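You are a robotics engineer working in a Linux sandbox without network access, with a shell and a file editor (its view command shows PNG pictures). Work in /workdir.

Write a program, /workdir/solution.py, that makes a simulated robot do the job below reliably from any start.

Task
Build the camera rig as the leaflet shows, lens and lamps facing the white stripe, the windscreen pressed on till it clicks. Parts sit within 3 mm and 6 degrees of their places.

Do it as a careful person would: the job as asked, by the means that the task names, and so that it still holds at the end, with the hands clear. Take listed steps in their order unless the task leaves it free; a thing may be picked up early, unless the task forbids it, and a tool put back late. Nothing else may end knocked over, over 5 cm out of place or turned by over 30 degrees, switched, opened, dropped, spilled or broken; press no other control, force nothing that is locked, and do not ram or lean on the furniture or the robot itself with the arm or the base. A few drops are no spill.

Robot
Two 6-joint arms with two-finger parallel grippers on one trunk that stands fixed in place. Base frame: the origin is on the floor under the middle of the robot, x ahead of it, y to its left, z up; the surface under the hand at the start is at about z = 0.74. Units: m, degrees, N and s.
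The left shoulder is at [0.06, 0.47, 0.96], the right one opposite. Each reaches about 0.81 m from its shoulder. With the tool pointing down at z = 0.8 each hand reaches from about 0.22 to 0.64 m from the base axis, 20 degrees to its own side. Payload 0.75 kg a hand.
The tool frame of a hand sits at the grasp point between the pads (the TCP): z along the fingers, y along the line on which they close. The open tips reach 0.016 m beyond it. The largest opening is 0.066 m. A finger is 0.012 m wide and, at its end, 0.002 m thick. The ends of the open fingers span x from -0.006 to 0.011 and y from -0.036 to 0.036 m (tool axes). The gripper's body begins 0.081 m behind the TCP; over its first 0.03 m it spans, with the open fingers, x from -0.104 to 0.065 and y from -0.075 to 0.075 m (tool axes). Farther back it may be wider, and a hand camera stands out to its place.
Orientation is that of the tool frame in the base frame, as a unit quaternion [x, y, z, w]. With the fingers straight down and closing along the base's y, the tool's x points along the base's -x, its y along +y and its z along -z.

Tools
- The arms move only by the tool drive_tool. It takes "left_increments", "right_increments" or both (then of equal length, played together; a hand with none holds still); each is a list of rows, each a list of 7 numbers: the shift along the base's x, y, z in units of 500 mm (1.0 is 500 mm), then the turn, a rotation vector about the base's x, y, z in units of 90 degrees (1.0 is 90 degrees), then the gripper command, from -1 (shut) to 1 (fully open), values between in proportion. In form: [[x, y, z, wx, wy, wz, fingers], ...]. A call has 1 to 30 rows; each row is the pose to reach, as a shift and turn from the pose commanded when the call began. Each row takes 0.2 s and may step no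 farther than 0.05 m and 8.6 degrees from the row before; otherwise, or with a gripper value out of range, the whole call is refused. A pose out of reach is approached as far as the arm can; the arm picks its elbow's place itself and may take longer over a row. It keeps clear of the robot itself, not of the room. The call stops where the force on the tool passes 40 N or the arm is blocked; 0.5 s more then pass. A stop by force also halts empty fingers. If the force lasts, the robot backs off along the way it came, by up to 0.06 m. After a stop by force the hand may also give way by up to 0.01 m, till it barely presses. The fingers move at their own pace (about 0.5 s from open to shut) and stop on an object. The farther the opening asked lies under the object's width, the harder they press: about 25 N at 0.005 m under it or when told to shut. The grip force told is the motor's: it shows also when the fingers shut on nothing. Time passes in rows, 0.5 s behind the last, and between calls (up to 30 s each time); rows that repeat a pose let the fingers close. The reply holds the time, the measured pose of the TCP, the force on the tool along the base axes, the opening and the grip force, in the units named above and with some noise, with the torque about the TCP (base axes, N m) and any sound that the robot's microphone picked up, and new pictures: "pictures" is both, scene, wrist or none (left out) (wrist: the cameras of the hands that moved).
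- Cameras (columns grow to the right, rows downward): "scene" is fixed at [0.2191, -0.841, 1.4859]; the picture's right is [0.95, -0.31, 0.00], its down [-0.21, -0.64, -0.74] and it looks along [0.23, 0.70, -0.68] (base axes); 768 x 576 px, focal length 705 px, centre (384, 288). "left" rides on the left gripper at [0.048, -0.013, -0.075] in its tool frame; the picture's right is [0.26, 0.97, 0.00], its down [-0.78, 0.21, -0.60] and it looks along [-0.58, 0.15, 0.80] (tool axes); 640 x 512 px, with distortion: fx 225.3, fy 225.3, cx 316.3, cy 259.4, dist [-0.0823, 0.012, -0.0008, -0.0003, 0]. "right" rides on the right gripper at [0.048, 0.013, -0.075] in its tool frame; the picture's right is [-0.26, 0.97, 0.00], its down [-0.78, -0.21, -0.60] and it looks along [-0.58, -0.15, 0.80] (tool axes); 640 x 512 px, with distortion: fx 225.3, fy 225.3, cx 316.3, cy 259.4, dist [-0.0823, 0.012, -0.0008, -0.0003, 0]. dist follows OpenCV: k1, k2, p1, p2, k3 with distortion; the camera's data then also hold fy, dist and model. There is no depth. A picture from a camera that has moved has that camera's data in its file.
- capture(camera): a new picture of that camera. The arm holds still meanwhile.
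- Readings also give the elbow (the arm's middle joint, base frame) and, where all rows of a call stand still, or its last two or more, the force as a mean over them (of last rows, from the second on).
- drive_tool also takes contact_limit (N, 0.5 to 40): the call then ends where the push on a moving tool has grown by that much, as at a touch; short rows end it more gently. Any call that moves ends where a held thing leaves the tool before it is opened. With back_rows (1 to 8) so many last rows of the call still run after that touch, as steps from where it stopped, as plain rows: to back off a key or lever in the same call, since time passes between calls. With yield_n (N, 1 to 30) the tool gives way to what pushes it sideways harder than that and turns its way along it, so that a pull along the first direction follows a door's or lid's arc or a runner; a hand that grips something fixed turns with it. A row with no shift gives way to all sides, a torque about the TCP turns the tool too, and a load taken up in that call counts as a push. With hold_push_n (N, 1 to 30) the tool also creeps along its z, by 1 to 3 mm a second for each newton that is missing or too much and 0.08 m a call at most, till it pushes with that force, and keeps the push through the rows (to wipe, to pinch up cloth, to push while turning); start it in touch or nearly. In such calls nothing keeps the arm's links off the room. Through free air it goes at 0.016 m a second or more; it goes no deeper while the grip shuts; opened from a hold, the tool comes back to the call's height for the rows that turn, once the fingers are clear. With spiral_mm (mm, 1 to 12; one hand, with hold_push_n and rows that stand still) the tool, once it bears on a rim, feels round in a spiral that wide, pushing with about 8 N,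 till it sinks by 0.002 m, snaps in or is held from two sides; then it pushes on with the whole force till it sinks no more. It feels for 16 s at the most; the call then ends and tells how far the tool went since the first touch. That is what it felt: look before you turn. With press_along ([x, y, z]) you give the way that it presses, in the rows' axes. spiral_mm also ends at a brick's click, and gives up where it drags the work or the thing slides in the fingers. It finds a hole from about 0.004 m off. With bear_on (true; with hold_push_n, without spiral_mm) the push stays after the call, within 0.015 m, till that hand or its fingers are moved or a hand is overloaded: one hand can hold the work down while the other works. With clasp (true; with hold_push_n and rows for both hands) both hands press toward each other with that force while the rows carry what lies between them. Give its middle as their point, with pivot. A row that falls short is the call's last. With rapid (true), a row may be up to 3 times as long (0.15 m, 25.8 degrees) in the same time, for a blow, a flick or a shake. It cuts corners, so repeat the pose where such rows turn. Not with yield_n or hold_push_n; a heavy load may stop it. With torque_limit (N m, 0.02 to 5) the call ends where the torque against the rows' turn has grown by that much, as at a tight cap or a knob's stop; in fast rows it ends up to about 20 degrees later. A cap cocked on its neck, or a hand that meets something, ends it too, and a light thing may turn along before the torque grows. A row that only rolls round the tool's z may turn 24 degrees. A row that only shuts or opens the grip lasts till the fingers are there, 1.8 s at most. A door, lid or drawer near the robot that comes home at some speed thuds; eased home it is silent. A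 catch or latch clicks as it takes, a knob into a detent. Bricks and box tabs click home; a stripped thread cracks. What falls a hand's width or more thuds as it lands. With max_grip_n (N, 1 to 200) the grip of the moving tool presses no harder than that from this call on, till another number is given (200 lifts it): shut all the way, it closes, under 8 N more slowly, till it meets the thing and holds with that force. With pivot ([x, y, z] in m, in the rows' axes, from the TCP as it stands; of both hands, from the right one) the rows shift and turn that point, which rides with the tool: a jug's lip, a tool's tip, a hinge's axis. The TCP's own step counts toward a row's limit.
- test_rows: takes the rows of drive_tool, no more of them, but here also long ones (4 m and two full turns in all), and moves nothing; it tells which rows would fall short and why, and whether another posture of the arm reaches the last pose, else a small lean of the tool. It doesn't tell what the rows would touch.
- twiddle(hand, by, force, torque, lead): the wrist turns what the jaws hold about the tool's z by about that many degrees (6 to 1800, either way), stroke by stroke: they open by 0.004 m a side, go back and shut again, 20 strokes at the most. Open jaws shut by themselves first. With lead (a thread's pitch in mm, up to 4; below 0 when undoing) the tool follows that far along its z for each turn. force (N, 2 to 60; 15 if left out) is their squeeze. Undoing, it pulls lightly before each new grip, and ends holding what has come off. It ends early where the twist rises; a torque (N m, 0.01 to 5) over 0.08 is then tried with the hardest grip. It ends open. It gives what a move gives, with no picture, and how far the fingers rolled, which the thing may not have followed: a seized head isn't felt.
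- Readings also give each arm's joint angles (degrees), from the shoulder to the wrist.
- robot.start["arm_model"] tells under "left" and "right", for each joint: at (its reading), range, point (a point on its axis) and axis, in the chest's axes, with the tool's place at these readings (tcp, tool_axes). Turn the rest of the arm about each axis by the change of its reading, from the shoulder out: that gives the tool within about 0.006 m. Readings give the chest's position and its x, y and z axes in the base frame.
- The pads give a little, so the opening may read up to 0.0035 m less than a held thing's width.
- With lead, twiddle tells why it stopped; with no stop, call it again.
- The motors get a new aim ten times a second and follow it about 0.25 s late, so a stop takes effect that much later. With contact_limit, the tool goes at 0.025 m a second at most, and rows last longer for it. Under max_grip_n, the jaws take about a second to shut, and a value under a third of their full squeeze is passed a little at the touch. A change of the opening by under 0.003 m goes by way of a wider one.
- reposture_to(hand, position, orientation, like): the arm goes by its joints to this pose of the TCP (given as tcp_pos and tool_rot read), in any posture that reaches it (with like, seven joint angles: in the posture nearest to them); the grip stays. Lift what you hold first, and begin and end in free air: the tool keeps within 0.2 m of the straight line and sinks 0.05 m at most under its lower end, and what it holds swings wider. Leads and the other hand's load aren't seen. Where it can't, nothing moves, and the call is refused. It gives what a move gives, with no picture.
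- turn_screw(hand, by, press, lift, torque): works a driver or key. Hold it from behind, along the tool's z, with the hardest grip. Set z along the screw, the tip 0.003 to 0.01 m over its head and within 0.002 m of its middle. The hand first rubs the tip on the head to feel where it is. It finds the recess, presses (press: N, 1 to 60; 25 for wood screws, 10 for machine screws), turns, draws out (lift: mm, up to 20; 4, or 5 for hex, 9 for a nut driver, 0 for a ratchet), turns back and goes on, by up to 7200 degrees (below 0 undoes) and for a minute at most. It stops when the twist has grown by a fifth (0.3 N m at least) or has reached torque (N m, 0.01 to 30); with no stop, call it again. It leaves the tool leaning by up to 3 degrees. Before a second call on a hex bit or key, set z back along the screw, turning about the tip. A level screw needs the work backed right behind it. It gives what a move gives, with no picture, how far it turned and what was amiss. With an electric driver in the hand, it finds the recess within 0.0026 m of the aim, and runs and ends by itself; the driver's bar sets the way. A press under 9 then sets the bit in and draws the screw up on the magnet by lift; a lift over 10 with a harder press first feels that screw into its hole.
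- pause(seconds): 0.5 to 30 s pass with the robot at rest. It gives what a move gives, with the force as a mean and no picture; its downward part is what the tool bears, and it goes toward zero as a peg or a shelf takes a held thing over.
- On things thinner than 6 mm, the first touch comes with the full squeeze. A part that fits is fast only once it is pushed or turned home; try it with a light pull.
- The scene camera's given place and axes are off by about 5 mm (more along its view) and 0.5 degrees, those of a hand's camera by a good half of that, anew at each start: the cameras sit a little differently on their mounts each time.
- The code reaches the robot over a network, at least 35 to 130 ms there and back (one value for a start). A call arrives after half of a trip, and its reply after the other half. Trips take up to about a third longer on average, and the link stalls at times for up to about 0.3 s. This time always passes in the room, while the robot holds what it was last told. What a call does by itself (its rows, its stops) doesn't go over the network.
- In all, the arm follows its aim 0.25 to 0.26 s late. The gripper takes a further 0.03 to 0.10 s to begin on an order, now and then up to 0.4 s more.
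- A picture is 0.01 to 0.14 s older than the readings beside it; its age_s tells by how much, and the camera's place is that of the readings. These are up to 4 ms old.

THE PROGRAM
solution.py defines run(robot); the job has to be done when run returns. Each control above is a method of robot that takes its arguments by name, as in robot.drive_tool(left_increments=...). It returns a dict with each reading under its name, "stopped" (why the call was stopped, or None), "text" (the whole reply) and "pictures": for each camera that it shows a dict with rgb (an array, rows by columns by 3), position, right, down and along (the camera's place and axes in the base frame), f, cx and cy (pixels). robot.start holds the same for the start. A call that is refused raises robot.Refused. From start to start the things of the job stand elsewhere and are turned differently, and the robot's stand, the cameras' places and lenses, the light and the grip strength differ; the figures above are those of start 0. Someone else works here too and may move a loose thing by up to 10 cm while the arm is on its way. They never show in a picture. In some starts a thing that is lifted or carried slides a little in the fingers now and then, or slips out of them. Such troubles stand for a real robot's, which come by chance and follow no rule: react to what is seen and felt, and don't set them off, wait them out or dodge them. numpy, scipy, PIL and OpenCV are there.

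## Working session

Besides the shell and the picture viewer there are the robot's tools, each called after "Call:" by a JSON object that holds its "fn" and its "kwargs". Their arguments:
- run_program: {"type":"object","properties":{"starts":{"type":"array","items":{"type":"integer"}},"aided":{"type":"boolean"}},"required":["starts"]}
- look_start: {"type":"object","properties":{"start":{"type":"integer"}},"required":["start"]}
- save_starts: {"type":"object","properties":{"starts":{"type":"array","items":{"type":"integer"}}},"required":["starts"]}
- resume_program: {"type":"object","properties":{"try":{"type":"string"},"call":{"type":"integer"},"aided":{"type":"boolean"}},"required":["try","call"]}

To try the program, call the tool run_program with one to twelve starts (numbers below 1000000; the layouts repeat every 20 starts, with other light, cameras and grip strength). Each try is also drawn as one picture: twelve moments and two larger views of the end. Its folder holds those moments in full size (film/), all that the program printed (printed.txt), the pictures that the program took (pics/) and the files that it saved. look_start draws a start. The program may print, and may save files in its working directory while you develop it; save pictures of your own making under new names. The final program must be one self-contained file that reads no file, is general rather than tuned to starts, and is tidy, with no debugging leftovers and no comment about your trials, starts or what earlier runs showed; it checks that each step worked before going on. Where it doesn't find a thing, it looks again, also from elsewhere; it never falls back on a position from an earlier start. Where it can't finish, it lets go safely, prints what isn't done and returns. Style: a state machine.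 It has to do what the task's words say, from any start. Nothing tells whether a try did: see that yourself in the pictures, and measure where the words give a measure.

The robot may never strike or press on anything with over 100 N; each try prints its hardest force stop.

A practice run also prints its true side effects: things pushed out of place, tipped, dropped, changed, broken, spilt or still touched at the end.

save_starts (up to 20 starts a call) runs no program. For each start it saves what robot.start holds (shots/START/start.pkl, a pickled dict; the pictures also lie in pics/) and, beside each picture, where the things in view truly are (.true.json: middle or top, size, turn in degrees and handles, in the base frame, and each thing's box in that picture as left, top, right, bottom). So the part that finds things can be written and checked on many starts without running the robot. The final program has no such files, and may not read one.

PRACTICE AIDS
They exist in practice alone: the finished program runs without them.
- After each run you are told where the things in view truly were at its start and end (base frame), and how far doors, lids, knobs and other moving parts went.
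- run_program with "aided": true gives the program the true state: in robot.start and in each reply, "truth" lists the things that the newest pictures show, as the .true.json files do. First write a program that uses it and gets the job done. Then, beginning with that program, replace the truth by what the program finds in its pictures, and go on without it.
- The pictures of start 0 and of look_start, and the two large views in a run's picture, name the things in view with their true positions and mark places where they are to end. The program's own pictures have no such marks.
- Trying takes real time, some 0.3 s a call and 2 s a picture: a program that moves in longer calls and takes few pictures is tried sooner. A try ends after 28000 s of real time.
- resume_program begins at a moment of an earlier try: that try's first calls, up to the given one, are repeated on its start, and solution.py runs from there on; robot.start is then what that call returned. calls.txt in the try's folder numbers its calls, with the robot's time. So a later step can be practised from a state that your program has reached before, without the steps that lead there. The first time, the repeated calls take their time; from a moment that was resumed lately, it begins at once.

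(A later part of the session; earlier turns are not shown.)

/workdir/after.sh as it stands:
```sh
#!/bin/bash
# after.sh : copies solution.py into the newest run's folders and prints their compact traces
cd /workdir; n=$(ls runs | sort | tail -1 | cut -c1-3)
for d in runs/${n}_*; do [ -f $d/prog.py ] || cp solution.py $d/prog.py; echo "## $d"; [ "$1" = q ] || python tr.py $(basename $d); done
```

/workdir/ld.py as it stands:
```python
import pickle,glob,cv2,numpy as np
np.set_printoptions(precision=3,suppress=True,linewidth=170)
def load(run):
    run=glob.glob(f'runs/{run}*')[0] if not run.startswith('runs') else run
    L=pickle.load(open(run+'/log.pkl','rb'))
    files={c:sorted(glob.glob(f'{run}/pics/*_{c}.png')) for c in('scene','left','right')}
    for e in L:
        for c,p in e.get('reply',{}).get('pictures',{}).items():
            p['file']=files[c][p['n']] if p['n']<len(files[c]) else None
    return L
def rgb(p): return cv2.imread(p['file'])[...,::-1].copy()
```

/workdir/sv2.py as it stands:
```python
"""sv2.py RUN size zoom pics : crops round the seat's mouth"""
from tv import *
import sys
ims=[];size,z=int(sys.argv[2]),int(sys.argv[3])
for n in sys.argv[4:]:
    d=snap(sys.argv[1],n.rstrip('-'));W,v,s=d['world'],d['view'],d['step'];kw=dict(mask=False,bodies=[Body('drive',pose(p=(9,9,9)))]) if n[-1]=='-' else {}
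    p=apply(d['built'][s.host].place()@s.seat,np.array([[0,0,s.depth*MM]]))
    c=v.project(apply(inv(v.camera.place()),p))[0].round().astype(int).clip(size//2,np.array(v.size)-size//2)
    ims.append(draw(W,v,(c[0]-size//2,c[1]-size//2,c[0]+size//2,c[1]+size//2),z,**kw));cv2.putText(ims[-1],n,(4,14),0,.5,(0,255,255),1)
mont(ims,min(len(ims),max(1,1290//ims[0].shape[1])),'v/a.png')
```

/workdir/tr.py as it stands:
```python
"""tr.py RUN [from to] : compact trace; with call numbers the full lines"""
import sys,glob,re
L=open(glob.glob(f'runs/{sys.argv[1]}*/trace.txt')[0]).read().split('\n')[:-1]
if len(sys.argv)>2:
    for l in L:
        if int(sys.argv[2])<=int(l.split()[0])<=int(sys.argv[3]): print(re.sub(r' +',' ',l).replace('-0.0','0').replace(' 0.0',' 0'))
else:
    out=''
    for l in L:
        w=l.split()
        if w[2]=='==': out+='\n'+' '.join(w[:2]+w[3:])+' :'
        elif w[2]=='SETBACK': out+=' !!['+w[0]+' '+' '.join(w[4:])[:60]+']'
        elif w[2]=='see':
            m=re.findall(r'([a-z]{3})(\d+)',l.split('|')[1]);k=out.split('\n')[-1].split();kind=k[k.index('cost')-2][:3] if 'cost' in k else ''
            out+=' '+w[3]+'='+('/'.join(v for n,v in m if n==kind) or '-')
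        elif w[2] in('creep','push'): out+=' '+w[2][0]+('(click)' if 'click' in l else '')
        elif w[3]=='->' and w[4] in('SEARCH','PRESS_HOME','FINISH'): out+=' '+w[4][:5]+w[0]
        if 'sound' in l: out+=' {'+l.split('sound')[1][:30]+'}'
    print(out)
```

Call:
{"fn": "run_program", "kwargs": {"starts": [40,41,47], "aided": true}}

```text
start 40: the program ran to its end; ended at 710 s after 383 calls; force stops 0; side effects: none; picture: runs/014_start40/film.png
truly, at the start (base frame, m): rig base middle [0.538, -0.054, 0.751], turned -88.0 degrees; camera riser middle [0.362, 0.074, 0.758], turned 164.0 degrees; video camera middle [0.385, -0.115, 0.773], turned 69.0 degrees; blue battery middle [0.311, 0.216, 0.764], turned -81.0 degrees; memory drive middle [0.335, -0.299, 0.768], turned -80.0 degrees; microphone holder middle [0.683, -0.336, 0.757], turned -114.0 degrees; pencil microphone middle [0.605, 0.206, 0.772], turned -59.0 degrees; shutter remote middle [0.703, -0.166, 0.768], turned 91.0 degrees; lamp pole middle [0.445, 0.19, 0.788], turned -90.0 degrees; panel lamp middle [0.34, 0.4, 0.777], turned 164.0 degrees; amber filter middle [0.444, 0.28, 0.781], turned -90.0 degrees; blue battery middle [0.645, 0.258, 0.764], turned 87.0 degrees; lamp pole middle [0.405, -0.294, 0.788], turned -80.0 degrees; panel lamp middle [0.486, -0.493, 0.777], turned -176.0 degrees; amber filter middle [0.422, -0.383, 0.781], turned -80.0 degrees; blue battery middle [0.528, -0.323, 0.764], turned -51.0 degrees
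truly, at the end (base frame, m): rig base middle [0.538, -0.054, 0.751], turned -88.0 degrees; camera riser middle [0.538, -0.055, 0.772], turned 92.0 degrees; video camera middle [0.523, -0.056, 0.813], turned -87.0 degrees; blue battery middle [0.548, -0.189, 0.884], turned -88.0 degrees; memory drive middle [0.535, -0.015, 0.846], turned 93.0 degrees; microphone holder middle [0.538, -0.052, 0.853], turned 3.0 degrees; pencil microphone middle [0.537, -0.052, 0.885], turned -117.0 degrees; shutter remote middle [0.511, -0.141, 0.776], turned -88.0 degrees; lamp pole middle [0.534, 0.081, 0.788], turned -88.0 degrees; panel lamp middle [0.533, 0.081, 0.853], turned -88.0 degrees; amber filter middle [0.521, 0.081, 0.877], turned -88.0 degrees; blue battery middle [0.538, 0.081, 0.884], turned 92.0 degrees; lamp pole middle [0.543, -0.189, 0.788], turned -88.0 degrees; panel lamp middle [0.543, -0.19, 0.853], turned -88.0 degrees; amber filter middle [0.531, -0.19, 0.877], turned -88.0 degrees; blue battery middle [0.539, -0.091, 0.84], turned -87.0 degrees
camera battery: the part isn't in its place
camera battery: the part isn't in its place
right battery: the part isn't in its place
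The rig is built. 
clock 710 calls 383 real 1416 cpu 139 {'riser': 0, 'remote': 0, 'camera': 0, 'drive': 0, 'camera battery': 2, 'holder': 0, 'microphone': 0, 'windscreen': 0, 'left pole': 0, 'right pole': 0, 'left lamp': 0, 'right lamp': 0, 'left battery': 0, 'right battery': 1, 'left filter': 0, 'right filter': 0}

start 41: the program ran to its end; ended at 831 s after 450 calls; force stops 0; side effects: none; picture: runs/014_start41/film.png
truly, at the start (base frame, m): rig base middle [0.529, -0.022, 0.751], turned 95.0 degrees; camera riser middle [0.299, 0.099, 0.758], turned -165.0 degrees; video camera middle [0.344, -0.01, 0.773], turned -94.0 degrees; blue battery middle [0.257, 0.438, 0.764], turned -39.0 degrees; memory drive middle [0.285, -0.154, 0.768], turned -91.0 degrees; microphone holder middle [0.373, 0.091, 0.757], turned -179.0 degrees; pencil microphone middle [0.428, 0.243, 0.772], turned 138.0 degrees; shutter remote middle [0.47, -0.409, 0.768], turned -15.0 degrees; lamp pole middle [0.395, 0.29, 0.788], turned -90.0 degrees; panel lamp middle [0.609, 0.404, 0.777], turned -80.0 degrees; amber filter middle [0.394, 0.38, 0.781], turned -90.0 degrees; blue battery middle [0.511, 0.297, 0.764], turned -87.0 degrees; lamp pole middle [0.355, -0.163, 0.788], turned -91.0 degrees; panel lamp middle [0.641, -0.347, 0.777], turned 41.0 degrees; amber filter middle [0.355, -0.253, 0.781], turned -91.0 degrees; blue battery middle [0.535, -0.341, 0.764], turned -138.0 degrees
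truly, at the end (base frame, m): rig base middle [0.529, -0.022, 0.751], turned 95.0 degrees; camera riser middle [0.529, -0.022, 0.772], turned -85.0 degrees; video camera middle [0.543, -0.02, 0.813], turned 95.0 degrees; blue battery middle [0.513, 0.112, 0.884], turned 94.0 degrees; memory drive middle [0.532, -0.061, 0.846], turned -85.0 degrees; microphone holder middle [0.529, -0.025, 0.853], turned -175.0 degrees; pencil microphone middle [0.529, -0.024, 0.885], turned 37.0 degrees; shutter remote middle [0.552, 0.066, 0.776], turned 94.0 degrees; lamp pole middle [0.518, 0.113, 0.788], turned -85.0 degrees; panel lamp middle [0.518, 0.113, 0.853], turned 94.0 degrees; amber filter middle [0.529, 0.114, 0.877], turned -86.0 degrees; blue battery middle [0.525, 0.014, 0.84], turned -85.0 degrees; lamp pole middle [0.541, -0.156, 0.788], turned -174.0 degrees; panel lamp middle [0.541, -0.156, 0.853], turned 96.0 degrees; amber filter middle [0.552, -0.155, 0.877], turned -84.0 degrees; blue battery middle [0.536, -0.157, 0.884], turned -84.0 degrees
remote: the part isn't in its place
drive: the part isn't in its place
camera battery: the part isn't in its place
right battery: the part isn't in its place
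right battery: the part isn't in its place
The rig is built. 
clock 831 calls 450 real 1609 cpu 144 {'riser': 0, 'remote': 1, 'camera': 0, 'drive': 1, 'camera battery': 1, 'holder': 0, 'microphone': 0, 'windscreen': 0, 'left pole': 0, 'right pole': 0, 'left lamp': 0, 'right lamp': 0, 'left battery': 0, 'right battery': 2, 'left filter': 0, 'right filter': 0}

start 47: the program ran to its end; ended at 637 s after 307 calls; force stops 0; side effects: none; picture: runs/014_start47/film.png
truly, at the start (base frame, m): rig base middle [0.47, 0.05, 0.751], turned -90.0 degrees; camera riser middle [0.255, 0.04, 0.758], turned 101.0 degrees; video camera middle [0.341, 0.157, 0.773], turned -73.0 degrees; blue battery middle [0.572, 0.321, 0.764], turned 64.0 degrees; memory drive middle [0.264, -0.063, 0.768], turned -92.0 degrees; microphone holder middle [0.332, -0.272, 0.757], turned 123.0 degrees; pencil microphone middle [0.548, 0.265, 0.772], turned 24.0 degrees; shutter remote middle [0.538, -0.366, 0.768], turned 41.0 degrees; lamp pole middle [0.357, 0.314, 0.788], turned -82.0 degrees; panel lamp middle [0.622, 0.208, 0.777], turned 75.0 degrees; amber filter middle [0.343, 0.403, 0.781], turned -82.0 degrees; blue battery middle [0.523, 0.343, 0.764], turned -127.0 degrees; lamp pole middle [0.334, -0.074, 0.788], turned -92.0 degrees; panel lamp middle [0.599, 0.043, 0.777], turned -161.0 degrees; amber filter middle [0.332, -0.164, 0.781], turned -92.0 degrees; blue battery middle [0.373, -0.326, 0.764], turned -99.0 degrees
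truly, at the end (base frame, m): rig base middle [0.47, 0.05, 0.751], turned -90.0 degrees; camera riser middle [0.47, 0.05, 0.772], turned 90.0 degrees; video camera middle [0.455, 0.05, 0.813], turned -89.0 degrees; blue battery middle [0.475, 0.185, 0.884], turned 91.0 degrees; memory drive middle [0.47, 0.09, 0.846], turned -89.0 degrees; microphone holder middle [0.47, 0.053, 0.853], turned 91.0 degrees; pencil microphone middle [0.469, 0.052, 0.885], turned -9.0 degrees; shutter remote middle [0.44, -0.035, 0.776], turned 90.0 degrees; lamp pole middle [0.47, 0.185, 0.788], turned -90.0 degrees; panel lamp middle [0.47, 0.185, 0.853], turned -89.0 degrees; amber filter middle [0.459, 0.184, 0.877], turned -89.0 degrees; blue battery middle [0.471, 0.014, 0.84], turned 91.0 degrees; lamp pole middle [0.47, -0.085, 0.788], turned 180.0 degrees; panel lamp middle [0.47, -0.085, 0.853], turned -90.0 degrees; amber filter middle [0.458, -0.086, 0.877], turned -90.0 degrees; blue battery middle [0.475, -0.085, 0.884], turned -91.0 degrees
The rig is built. 
clock 637 calls 307 real 1188 cpu 115 {'riser': 0, 'remote': 0, 'camera': 1, 'drive': 0, 'camera battery': 0, 'holder': 0, 'microphone': 0, 'windscreen': 0, 'left pole': 0, 'right pole': 0, 'left lamp': 0, 'right lamp': 0, 'left battery': 0, 'right battery': 0, 'left filter': 0, 'right filter': 0}
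```

```bash
cd /workdir && export OMP_NUM_THREADS=1 OPENBLAS_NUM_THREADS=1; ./after.sh | sed 's/ cost / /; s/ lean / /; s/the part //g' | cut -c1-330; rm -rf /tmp/snap/011 /tmp/snap/010; (python rp.py 014_start40 > /tmp/rp.log 2>&1 &) ; (python rp.py 014_start41 > /tmp/rp2.log 2>&1 &)
```

```text
## runs/014_start40

6 24 riser riser right 2.6 seats 30>30 w 50 : r6=81 r7=86 c r8=84 r9=78 r10=80 c r11=80 c c c c PRESS19 p p r12=81
24 76 remote remote right 7.3 stop 40>40 w 28 : r13=66 r14=64 c r15=64 r16=81 p p r17=74
36 106 remote remote right 0.2 seats 10>10 w 28 : r18=70 r19=62 c r20=72 r21=71 r22=80 c r23=74 c c PRESS46 p p r24=68
51 134 camera camera right 3.0 seats 20>20 w 42 : r25=75 r26=84 c r27=86 r28=80 r29=79 c r30=82 c p p p p r31=83 r32=81 c c c p PRESS70 p p r33=68
75 175 drive drive right 3.0 seats 40>40 w 10 : r34=78 r35=83 c r36=86 r37=82 r38=91 c r39=89 c c c PRESS88 p p r40=80
93 211 camera battery battery right 1.6 seats 20>21 w 33 : r41=89 r42=87 c r43=86 r44=88 r45=85 c r46=84 c c p p p r47=82 r48=84 c p PRESS109 p p p r49=83 !![115 isn't in its place]
115 247 camera battery battery right 1.6 seats 17>20 w 33 : r50=83 r51=80 c r52=82 r53=83 r54=83 c r55=82 c p PRESS125 p p r56=86 !![130 isn't in its place]
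130 270 camera battery battery right 1.6 seats 18>20 w 33 : r57=84 r58=80 c r59=82 r60=86 r61=82 c r62=82 c c c c p p r63=83 r64=83 c c c c PRESS149 p p r65=83
154 302 holder holder right 2.1 seats 30>30 w 28 : r66=85 r67=93 c r68=94 r69=83 r70=83 c r71=84 c c p PRESS165 p p r72=92
170 330 microphone microphone left 2.0 seats 40>40 w 20 : l6=72 l7=69 c l8=67 l9=71 l10=74 c l11=73 c c c PRESS182 p p l12=75
187 361 windscreen windscreen right 0.8 seats 30>29 w 36 : r73=71 r74=77 c c c r75=62 r76=66 r77=65 c r78=66 c p PRESS200 p p { snap} p r79=79
206 395 left pole pole left 0.7 seats 20>20 w 16 : l13=79 l14=74 c l15=70 l16=73 l17=78 c l18=78 c p p p l19=79 l20=80 c c c c p p p l21=78 l22=76 c c c c PRESS232 p p l23=77
237 441 right pole pole right 0.1 seats 10>10 w 16 : r80=73 r81=75 c c r82=80 r83=78 r84=83 c r85=83 c c c PRESS250 p p r86=81
255 470 left lamp lamp left 1.9 seats 20>20 w 36 : l24=69 l25=70 c l26=69 l27=65 l28=65 c l29=66 c p PRESS266 p p l30=66
271 501 right lamp lamp right 0.1 seats 10>10 w 36 : r87=85 r88=79 c r89=76 r90=75 r91=77 c r92=77 c PRESS281 p p r93=76
286 530 left battery battery left 2.0 seats 30>30 w 33 : l31=89 l32=83 c l33=89 l34=90 l35=89 c l36=88 c PRESS296 p p l37=81
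301 558 right battery battery left 5.1 stop 0>0 w 15 : l38=80 l39=79 c l40=86 l41=85 p p l42=84
312 582 right battery battery right 1.0 seats 10>10 w 33 : r94=93 r95=88 c c c r96=84 r97=82 r98=82 c r99=81 c c c c p PRESS328 p p p r100=85 !![334 isn't in its place]
334 618 right battery battery right 1.1 seats 8>10 w 33 : r101=84 r102=81 c r103=82 r104=83 r105=81 c r106=82 c PRESS343 p p r107=85
348 641 left filter filter left 2.4 seats 22>20 w 30 : l43=74 l44=72 c l45=84 l46=78 l47=79 c l48=79 c c p PRESS360 p p l49=72
365 675 right filter filter right 0.9 seats 8>9 w 30 : r108=74 r109=78 c r110=88 r111=85 r112=85 c r113=84 c p PRESS376 p p p r114=80 FINIS382
## runs/014_start41

6 18 riser riser left 4.3 seats 40>40 w 38 : l6=81 l7=85 c l8=76 l9=81 l10=78 c l11=74 c c PRESS18 p p l12=78
23 77 remote remote right 5.6 stop 10>10 w 28 : r6=61 r7=62 c r8=59 r9=51 p p r10=51
35 107 remote remote left 1.5 seats 30>30 w 28 : l13=75 l14=73 c l15=85 l16=82 l17=79 c l18=82 c c c c p p l19=83 l20=82 c p p l21=84 l22=84 c c p p p l23=89 l24=85 c c c c p p l25=85 l26=86 c c c c p p p l27=88 l28=84 c p PRESS79 p p p p l29=69 !![86 isn't in its place]
86 180 remote remote left 1.9 seats 28>30 w 28 : l30=65 l31=63 c l32=74 l33=76 l34=80 c l35=80 c c c c PRESS98 p p l36=61
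103 204 camera camera left 8.4 stop 10>10 w 42 : l37=75 l38=78 c c l39=78 l40=75 p p l41=75
115 230 camera camera right 2.9 seats 30>29 w 42 : r11=74 r12=75 c r13=75 r14=74 r15=74 c r16=75 c c p p p r17=77 r18=77 c c c c p PRESS136 p p r19=71
141 274 drive drive right 1.7 seats 20>20 w 22 : r20=82 r21=84 c r22=95 r23=94 r24=89 c r25=86 c c p PRESS152 p p p p r26=82 !![159 isn't in its place]
159 307 drive drive right 1.9 seats 29>30 w 22 : r27=87 r28=80 c r29=90 r30=89 r31=92 c r32=90 c PRESS168 p p r33=80
173 330 camera battery battery left 3.1 seats 40>40 w 15 : l42=93 l43=81 c c c l44=91 l45=88 l46=84 c l47=84 c c c p PRESS188 p p l48=77 !![193 isn't in its place]
193 365 camera battery battery left 3.2 seats 39>39 w 33 : l49=77 l50=80 c c c l51=83 l52=82 l53=81 c l54=82 c c PRESS205 p p l55=75
210 393 holder holder right 2.8 seats 40>40 w 28 : r34=93 r35=93 c r36=89 r37=81 r38=81 c r39=84 c c c c PRESS223 p p r40=87
228 426 microphone microphone left 1.3 seats 40>40 w 20 : l56=72 l57=71 c l58=63 l59=69 l60=70 c l61=68 c c PRESS239 p p l62=74
244 460 windscreen windscreen right 1.0 seats 30>29 w 36 : r41=84 r42=82 c r43=75 r44=67 r45=64 c r46=65 c c c c p p PRESS259 p p p { snap} p r47=75
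266 498 left pole pole right 0.2 seats 9>10 w 16 : r48=74 r49=67 c r50=66 r51=80 r52=84 c r53=82 c c PRESS276 p p r54=78
281 527 right pole pole left 0.3 seats 10>10 w 16 : l63=83 l64=78 c l65=65 l66=81 l67=87 c l68=86 c c p p p l69=84 l70=83 c c c c p p PRESS302 p p p p l71=92
309 568 left lamp lamp right 0.5 seats 20>20 w 36 : r55=74 r56=83 c r57=85 r58=85 r59=85 c r60=85 c c c p p r61=85 r62=85 c c c c PRESS328 p p r63=73
333 609 right lamp lamp left 0.7 seats 10>10 w 36 : l72=74 l73=78 c l74=78 l75=76 l76=76 c l77=76 c PRESS344 p p l78=69
349 643 left battery battery right 1.2 seats 10>10 w 33 : r64=90 r65=83 c r66=83 r67=79 r68=83 c r69=84 c PRESS359 p p r70=91
364 675 right battery battery left 1.8 seats 20>20 w 33 : l79=93 l80=89 c l81=97 l82=82 l83=83 c l84=81 c c p PRESS377 p p l85=86 !![382 isn't in its place]
382 710 right battery battery left 1.5 seats 19>20 w 15 : l86=79 l87=81 c c c l88=84 l89=79 l90=80 c l91=81 c c p PRESS395 p p p p p l92=86 !![403 isn't in its place]
403 742 right battery battery left 1.4 seats 18>20 w 15 : l93=79 l94=76 c c l95=82 l96=82 l97=81 c l98=80 c PRESS413 p p l99=83
418 765 left filter filter right 2.0 seats 19>20 w 30 : r71=78 r72=76 c r73=88 r74=84 r75=83 c r76=79 c p PRESS429 p p r77=79
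434 798 right filter filter left 3.0 seats 22>20 w 30 : l100=79 l101=77 c l102=89 l103=84 l104=82 c l105=80 c PRESS444 p p l106=89 FINIS449
## runs/014_start47

6 17 riser lamp right 9.1 stop 50>50 w 36 : r6=85 r7=83 c r8=80 r9=80 p p r10=79
21 77 riser lamp left 8.3 stop 30>30 w 40 : l6=72 l7=67 c l8=66 l9=63 p p l10=68
35 113 riser riser left 1.5 seats 10>10 w 38 : l11=81 l12=76 c c l13=76 l14=76 l15=76 c l16=74 c c PRESS46 p p l17=74
51 145 remote remote right 0.4 seats 10>10 w 28 : r11=72 r12=68 c r13=73 r14=78 r15=87 c r16=78 c PRESS61 p p r17=77
66 174 camera camera left 1.5 seats 10>10 w 42 : l18=11 SEARC68
68 182 camera camera left 1.6 seats 0>0 w 42 : l19=65 l20=62 c l21=63 l22=62 l23=61 c l24=61 c c c c p PRESS81 p p p l25=61
87 213 drive drive left 1.0 seats 10>10 w 10 : l26=75 l27=72 c l28=77 l29=78 l30=70 c l31=70 c c c p PRESS99 p p l32=73
104 240 camera battery battery left 1.6 seats 20>20 w 15 : l33=85 l34=78 c l35=82 l36=76 l37=72 c l38=73 c c PRESS116 p p l39=71
121 274 holder holder right 2.3 seats 40>39 w 28 : r18=93 r19=93 c r20=87 r21=86 r22=84 c r23=87 c PRESS131 p p r24=91
136 306 microphone microphone left 0.2 seats 10>11 w 20 : l40=70 l41=72 c l42=72 l43=73 l44=74 c l45=75 c p PRESS147 p p l46=65
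152 338 windscreen windscreen right 1.6 seats 30>30 w 36 : r25=86 r26=77 c r27=77 r28=81 r29=81 c r30=81 c c p PRESS164 p { snap} p r31=82
169 370 left pole pole left 0.1 seats 10>10 w 16 : l47=84 l48=77 c l49=59 l50=82 l51=80 c l52=77 c PRESS179 p p l53=74
184 399 right pole pole right 0.2 seats 10>10 w 16 : r32=82 r33=76 c r34=76 r35=82 r36=84 c r37=85 c c c c p p PRESS199 p p p p r38=89
206 436 left lamp lamp left 0.4 seats 10>10 w 36 : l54=65 l55=62 c l56=64 l57=68 l58=67 c l59=65 c c PRESS218 p p l60=68
223 471 right lamp lamp right 0.2 seats 10>10 w 36 : r39=84 r40=82 c r41=82 r42=79 r43=80 c r44=79 c p PRESS234 p p r45=78
239 503 left battery battery left 1.0 seats 10>10 w 33 : l61=82 l62=81 c c l63=79 l64=76 l65=76 c l66=80 c c PRESS251 p p l67=84
256 537 right battery battery right 1.2 seats 10>10 w 15 : r46=86 r47=83 c r48=87 r49=84 r50=83 c r51=84 c c PRESS267 p p r52=81
272 568 left filter filter left 1.2 seats 12>10 w 30 : l68=71 l69=67 c l70=83 l71=73 l72=72 c l73=75 c c c c PRESS285 p p l74=68
290 602 right filter filter right 0.9 seats 8>10 w 30 : r53=77 r54=80 c r55=93 r56=89 r57=90 c r58=90 c c PRESS301 p p r59=86 FINIS306
```

```bash
cd /workdir && python tr.py 014_start40 100 130 | grep -v "\->" | cut -c1-105; echo; python tr.py 014_start41 388 403 | grep -v "\->" | cut -c1-105
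```

```text
100 230 travel 3 miss 1.0 0.6 39.4 0.1 0.1 -0.4 | F 0.3 -0.1 0.3 w 31.6
100 230 see r45 miss 1.0 0.3 38.8 -0.2 0.3 -0.3 | cam66 bat85
101 231 creep 1 miss 1.4 -1.0 32.8 -0.5 -0.2 -0.3 | F -3.7 -4.4 -0.4 w 31.6
101 231 see r46 miss 1.3 -0.9 32.9 -0.5 -0.1 -0.2 | cam64 bat84
102 232 creep 1 miss 0.4 0.4 30.9 -0.2 0 0 | F 0.7 0.7 -0.1 w 31.6
103 233 creep 2 miss -1.2 0.5 29.2 0 0.1 0 | F -1.1 -1.8 4.3 w 31.6
104 234 push 1 miss 0.8 -2.5 25.8 -1.0 0 0 | F -0.9 -0.3 0.3 w 31.6
105 235 push 1 miss 0.8 -4.8 25.4 -1.4 -0.1 -0.1 | F 2.0 0 0.4 w 31.6
106 236 push 1 miss 0.9 -5.5 25.3 -1.6 0 -0.2 | F 1.9 1.3 -1.6 w 31.6
106 236 see r47 miss 0.9 -6.0 25.2 -2.7 0.1 -0.2 | cam33 bat82
107 238 travel 3 miss 0.9 0.1 33.7 -0.2 0 0.1 | F 4.5 3.2 -1.7 w 31.6
107 238 see r48 miss 0.5 0 34.0 0.1 -0.1 0.3 | cam62 bat84
108 239 creep 3 miss -0.2 -1.4 25.2 0 0 0.3 | F 0.6 0.8 1.6 w 31.6
109 240 push 1 miss 0.9 -3.8 22.5 -0.5 -0.3 0.3 | F 2.8 3.5 -0.1 w 31.6
110 241 slide 4 miss 0.3 -2.3 5.3 -0.2 0.1 -0.1 | F 1.4 0.4 1.9 w 31.6
111 242 push 1 miss 0.9 -4.9 2.6 -0.6 -0.1 -0.2 | F 4.1 3.3 1.4 w 31.6
112 243 push 1 miss 0.9 -5.0 2.5 -0.7 -0.1 -0.3 | F 3.2 1.8 1.4 w 31.6
113 244 push 1 miss 0.9 -5.2 2.7 -0.6 -0.1 -0.4 | F -2.1 -0.5 -1.9 w 31.6
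114 245 grip 2 seat 0.9 -5.2 2.7 -0.6 -0.1 -0.4 | F -2.3 -1.2 -0.6 w 40.8
115 247 travel 6 seat 0.9 -5.2 2.7 -0.6 -0.1 -0.4 | F 3.2 2.2 -0.8 w 40.8
115 247 see r49 seat 0.1 -4.2 3.4 -2.8 -0.5 0.1 | cam64 bat83
115 247 SETBACK check the part isn't in its place
115 247 == camera battery battery right cost 1.6 seats lean 17>20 w 33
116 249 travel 3 tool 0.2 -1.7 -56.2 0 0.2 0.2 | F -5.8 -5.5 -0.9 w 46.8
116 249 see r50 tool 0.2 -1.1 -56.7 0.2 0.2 0.6 | cam64 bat83
117 252 travel 7 tool -2.3 -1.6 -13.4 0.1 0 0 | F -4.7 -4.6 0.4 w 46.8
117 252 see r51 tool -2.0 -1.5 -14.0 0.4 -0.4 0.2 | cam64 bat80
118 253 creep 2 tool -1.0 0.5 -0.4 0.1 -0.5 0.1 | F -3.3 -2.6 0.4 w 46.8
119 254 grip 2 tool -1.3 0.1 -0.2 0.2 -0.5 0.1 | F -4.9 -3.9 0.6 w 32.1
120 256 travel 6 miss 2.1 -7.4 41.2 -3.5 -0.9 0.4 | F 1.3 1.8 -2.7 w 32.1
120 256 see r52 miss 1.4 -4.4 40.5 -1.3 -0.5 0.5 | cam63 bat82
121 258 travel 3 miss -3.2 -0.7 56.6 0 0.1 0.4 | F 1.1 0.2 -2.4 w 32.1
121 258 see r53 miss -3.3 -0.1 56.0 -0.5 0.1 0.3 | cam65 bat83
122 260 travel 4 miss 2.3 1.3 38.6 0.1 0 0 | F 6.9 6.3 0.2 w 32.1
122 260 see r54 miss 2.0 1.8 38.2 0.5 0.1 -0.1 | cam67 bat83
123 262 creep 2 miss 0.2 -0.4 35.0 -0.2 0.7 -0.2 | F 0.4 -0.2 1.1 w 32.1
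123 262 see r55 miss 0.3 -0.3 35.0 -0.1 0.7 -0.2 | cam64 bat82
124 263 creep 2 miss -0.7 -0.7 24.3 -0.5 0.4 0.2 | F -1.2 -1.5 0.2 w 32.1
125 264 push 1 miss 0.3 -3.0 20.0 -1.1 0.3 0.1 | F 3.0 2.1 0.3 w 32.1
126 265 slide 3 miss -0.5 -1.7 6.7 -0.6 0.6 0.1 | F -1.2 -0.9 1.2 w 32.1
127 266 push 1 miss 0.4 -4.2 2.0 -1.2 0.5 0 | F 2.2 2.1 0.3 w 32.1
128 267 push 1 miss 0.4 -4.4 2.1 -1.3 0.6 -0.1 | F 0.2 0.4 -2.0 w 32.1
129 268 grip 2 seat 0.4 -4.4 2.1 -1.3 0.6 -0.1 | F 2.6 1.8 -0.8 w 40.7
130 270 travel 6 seat 0.4 -4.4 2.1 -1.3 0.6 -0.1 | F 3.0 3.9 -2.4 w 40.7
130 270 see r56 seat -0.3 -3.7 2.9 -2.6 0.3 0.4 | cam66 bat86
130 270 SETBACK check the part isn't in its place
130 270 == camera battery battery right cost 1.6 seats lean 18>20 w 33

388 722 grip 2 tool 0.7 -0.1 -0.3 0.2 0.6 0.2 | F -6.0 3.0 -0.5 w 13.9
389 724 travel 6 miss 4.1 3.2 43.0 1.6 -1.5 -0.1 | F 0 -0.2 -2.8 w 13.8
389 724 see l88 miss 1.5 1.9 41.8 0.2 -1.3 -0.5 | lam71 bat84
390 726 travel 3 miss 1.2 -0.6 55.1 0.2 -0.1 0 | F 1.2 -0.6 -2.8 w 13.8
390 726 see l89 miss 0.8 -0.4 54.9 0.2 0.1 0.2 | lam74 bat79
391 728 travel 4 miss -0.9 0.1 42.3 -0.2 0.3 0.2 | F 8.1 -5.1 0.3 w 13.8
391 728 see l90 miss -1.1 0.1 42.5 -0.1 0.6 0.1 | lam73 bat80
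392 730 creep 2 miss -1.1 0.3 34.1 -0.7 0.8 -0.4 | F 6.8 -4.8 0.1 w 13.8
392 730 see l91 miss -1.3 0.3 33.6 -0.6 0.8 -0.3 | lam74 bat81
393 731 creep 1 miss 0.7 0.2 33.4 -0.5 0.4 0.3 | F 2.1 -0.3 -2.2 w 13.8
394 732 creep 3 miss -0.3 -0.3 24.9 -0.4 0.1 -0.2 | F -2.0 0.9 0.6 w 13.8
395 733 push 1 miss 4.3 -0.4 19.4 -0.5 -1.2 -0.7 | F 3.0 -2.4 0.7 w 13.8
396 734 slide 3 miss 2.5 -2.0 6.0 -1.3 -0.5 -0.6 | F 1.3 0.3 1.6 w 13.8
397 735 push 1 miss 4.6 -2.4 4.7 -1.6 -1.2 -1.0 | F 1.7 -1.4 2.1 w 13.8
398 736 push 1 miss 5.3 -1.9 3.7 -1.8 -1.5 -1.5 | F 2.8 -2.7 2.8 w 13.8
399 737 push 1 miss 5.8 -1.2 2.6 -2.1 -2.0 -2.0 | F 1.8 -2.0 2.2 w 13.8
400 738 push 1 miss 6.2 -1.2 1.9 -2.4 -2.4 -2.4 | F 1.9 -2.4 2.3 w 13.8
401 739 push 1 miss 5.7 -1.0 2.0 -2.5 -2.3 -2.5 | F 3.5 -2.8 -0.7 w 13.8
402 740 grip 2 seat 5.7 -1.0 2.0 -2.5 -2.3 -2.5 | F 4.1 -2.9 1.1 w 22.9
403 742 travel 5 seat 5.7 -1.0 2.0 -2.5 -2.3 -2.5 | F 1.8 -1.1 -2.7 w 22.9
403 742 see l92 seat 4.4 -0.7 3.6 -1.2 -2.3 -1.4 | lam77 bat86
403 742 SETBACK check the part isn't in its place
403 742 == right battery battery left cost 1.4 seats lean 18>20 w 15
```

```bash
cd /workdir && export OMP_NUM_THREADS=1 OPENBLAS_NUM_THREADS=1 && sleep 45; python sv2.py 014_start40 210 2 r46 r47 r49 r46- r47- r49-
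```

```text
Traceback (most recent call last):
  File "/workdir/sv2.py", line 6, in <module>
    d=snap(sys.argv[1],n.rstrip('-'));W,v,s=d['world'],d['view'],d['step'];kw=dict(mask=False,bodies=[Body('drive',pose(p=(9,9,9)))]) if n[-1]=='-' else {}
  File "/workdir/tv.py", line 42, in snap
    d=pickle.load(open(f'/tmp/snap/{run}/{pic}.pkl','rb'))
                  ~~~~^^^^^^^^^^^^^^^^^^^^^^^^^^^^^^^^^^^
FileNotFoundError: [Errno 2] No such file or directory: '/tmp/snap/014_start40/r46.pkl'
```

View /workdir/v/a.png

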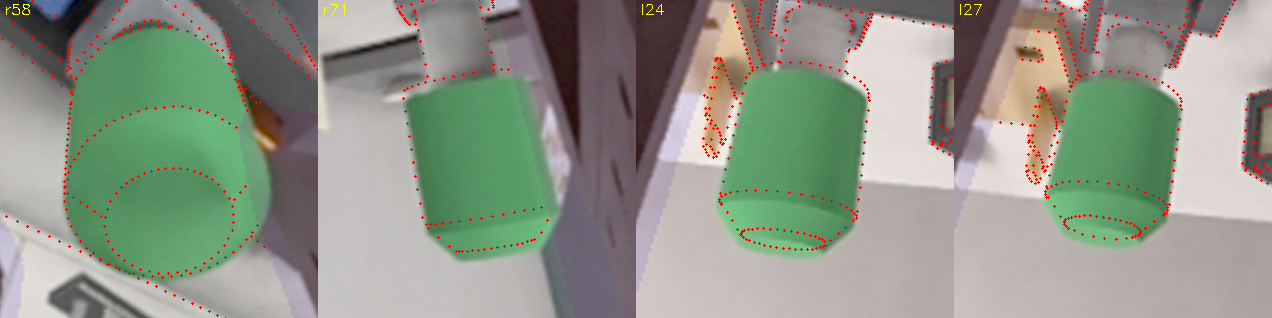

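```bash
cd /workdir && export OMP_NUM_THREADS=1 OPENBLAS_NUM_THREADS=1 && while pgrep -f rp.py >/dev/null; do sleep 3; done; cat /tmp/rp.log | tail -2 | cut -c1-100; python sv2.py 014_start40 210 2 r46 r47 r49 r46- r47- r49-
```

```text
The rig is built. 
clock 710 calls 383 real 156 cpu 149 {'riser': 0, 'remote': 0, 'camera': 0, 'drive': 0, 'camera batt
```

View /workdir/v/a.png

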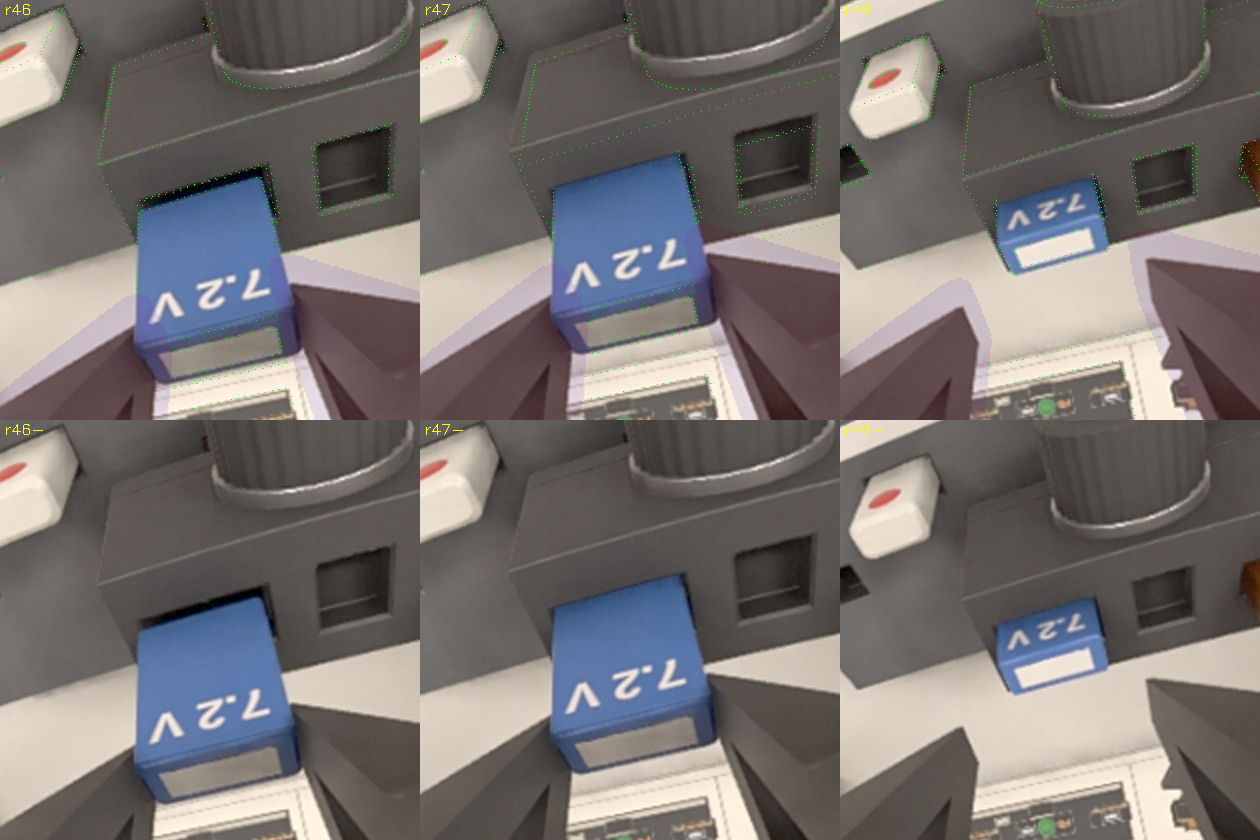

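```bash
cd /workdir && python tr.py 014_start41 43 86 | grep -v "\->" | cut -c1-100 | sed 's/ w 2.*//; s/miss //'; python sv2.py 014_start41 106 3 l18 l19 l21 l23 l18- l19- l21- l23-
```

```text
43 130 travel 22 -3.2 2.0 41.8 0.1 0.2 0 | F 1.8 0.1 1.5
43 130 see l16 -3.4 1.6 41.7 0.2 0.2 -0.1 | bas77 rem82
44 132 travel 3 1.2 -1.2 25.3 0 0 -0.2 | F 0.6 -0.6 0.5
44 132 see l17 1.1 -1.0 25.3 0 0 -0.3 | bas74 rem79
45 133 creep 2 1.6 -0.3 17.0 -0.1 0.5 0 | F 0.9 -1.0 -0.1
45 133 see l18 1.4 -0.1 17.5 -0.5 0.5 0 | bas76 rem82
46 134 creep 1 -0.4 2.0 15.8 0.2 0.8 -0.5 | F -1.6 1.6 0.6
47 135 creep 1 1.0 0 14.8 -0.3 0.4 -0.4 | F -2.7 2.7 0.7
48 136 creep 1 -1.9 -0.9 14.2 -0.6 1.3 -0.1 | F -1.5 1.8 0.9
49 137 creep 2 -2.8 -0.8 13.7 -0.8 1.1 -0.2 | F -7.3 6.5 9.0
50 138 push 1 -2.6 -0.5 13.7 -0.7 1.2 0.1 | F -1.2 1.8 5.2
51 139 push 2 -2.1 -0.2 13.5 -0.6 1.2 0.4 | F 0.1 -0.2 2.4
51 139 see l19 -2.1 0 13.6 -0.8 1.2 0.4 | bas79 rem83
52 141 travel 3 -0.2 -0.5 19.5 -0.2 -0.2 0 | F -5.0 5.2 -0.6
52 141 see l20 -0.4 -0.4 19.5 -0.3 -0.2 0 | bas75 rem82
53 142 creep 2 -2.5 -1.9 13.1 -0.5 0 -0.6 | F -4.9 3.6 7.0
54 143 push 1 -2.6 -2.2 13.0 -0.5 0.1 -0.5 | F -2.1 2.4 9.6
55 144 push 2 -2.3 -2.2 13.1 -0.4 -0.2 -1.0 | F -1.3 0.8 3.4
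55 144 see l21 -2.1 -0.1 13.4 3.7 -0.3 -1.2 | bas76 rem84
56 146 travel 4 0.1 2.0 13.2 0.3 0 0.2 | F 5.9 -5.9 -2.4
56 146 see l22 0.1 2.4 13.9 -0.5 -0.1 -0.1 | bas82 rem84
57 148 creep 2 0 1.8 13.8 -0.5 0.1 0.1 | F -0.8 0.3 0.4
58 149 creep 2 -2.0 0.8 13.1 -1.1 0.3 -0.4 | F -4.2 3.4 5.4
59 149 push 1 -0.8 2.3 10.6 -0.8 0.4 0.1 | F 4.2 -2.9 0.4
60 150 push 1 -0.9 2.2 10.5 -0.8 0.6 0.4 | F 6.4 -4.8 0.6
61 151 push 2 -1.0 1.8 10.7 -0.9 0.8 0.6 | F 1.3 -0.3 -0.6
61 151 see l23 -0.9 2.4 10.0 0.9 0.8 0.5 | bas79 rem89
62 153 travel 3 0.7 0.7 17.6 0.1 -0.3 0.1 | F -0.2 -0.7 -3.3
62 153 see l24 0.5 -0.1 17.7 -0.9 -0.4 0 | bas79 rem85
63 154 creep 2 -2.3 -2.0 20.1 -1.0 0.2 -0.2 | F 1.3 -1.3 -0.4
64 156 creep 2 0 1.3 13.1 -0.9 -0.2 -0.5 | F 3.0 -1.9 0.3
65 156 creep 1 0.3 0.5 13.7 -1.2 -0.1 -0.1 | F -1.6 2.0 0.5
66 157 creep 2 -1.3 -2.4 14.1 -2.1 0.4 0.1 | F -1.7 1.4 3.9
67 158 push 1 -1.1 -2.1 14.1 -2.0 1.2 0.5 | F 5.1 -4.0 3.8
68 160 push 2 -1.2 -2.1 14.0 -2.5 1.1 0.1 | F 5.2 -4.7 -0.8
68 160 see l25 -1.0 -2.2 14.0 -2.9 1.1 0.1 | bas80 rem85
69 161 travel 3 -1.0 -0.6 25.0 0 0.5 0.1 | F -5.1 5.7 1.3
69 161 see l26 -0.9 -0.9 24.9 -0.1 0.4 -0.1 | bas77 rem86
70 163 creep 2 1.9 -1.4 19.1 0 -0.1 0.4 | F -3.3 4.3 1.0
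71 164 creep 1 -1.0 -1.4 17.7 0.1 0.3 -0.1 | F 0.4 0.1 1.3
72 165 creep 2 -0.4 2.2 12.7 0.3 0.1 -0.3 | F -0.1 -0.7 2.8
73 166 creep 2 -0.6 2.3 10.3 -0.1 -0.2 -0.3 | F -3.1 0.6 3.0
74 166 push 1 -0.8 2.4 8.7 0.2 0.1 0 | F 5.4 -3.8 1.9
75 167 push 1 -0.8 2.3 8.1 0.3 0.4 0.2 | F 4.0 -2.0 2.7
76 168 push 2 -0.9 2.2 8.4 0.5 0.7 0.4 | F -2.0 3.6 -0.5
76 168 see l27 -0.8 2.5 8.2 1.3 0.8 0.4 | bas79 rem88
77 170 travel 3 -1.0 0.4 16.4 -0.2 -0.1 -0.1 | F 4.6 -4.4 -2.8
77 170 see l28 -1.3 0 16.7 -0.9 -0.1 -0.2 | bas79 rem84
78 172 creep 3 -1.4 1.7 8.9 -0.4 -0.3 0 | F -4.9 5.5 1.9
79 173 push 1 -0.7 2.1 4.9 0 0 0.1 | F 10.4 -8.9 1.8
80 173 slide 1 -0.6 2.2 4.7 0 0 0.1 | F 1.7 0.1 1.6
81 174 push 1 -0.2 2.8 3.1 0.4 0.3 0.3 | F 7.2 -5.3 2.9
82 175 push 1 -0.1 3.1 2.9 0.5 0.4 0.4 | F 9.4 -7.5 1.9
83 176 push 2 -0.5 3.8 1.1 1.2 1.2 0.7 | F 12.4 -9.8 6.5
84 177 push 3 -0.5 3.7 1.2 1.2 1.2 0.5 | F 5.4 -3.8 -2.3
85 178 grip 2 seat -0.5 3.7 1.2 1.2 1.2 0.5 | F 2.2 -2.5 -1.4 w 35.9
86 180 travel 5 seat -0.5 3.7 1.2 1.2 1.2 0.5 | F 5.2 -5.5 -2.7 w 35.9
86 180 see l29 seat -0.9 2.9 1.6 1.9 0.5 -1.2 | bas84 rem69
86 180 SETBACK check the part isn't in its place
86 180 == remote remote left cost 1.9 seats lean 28>30
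```

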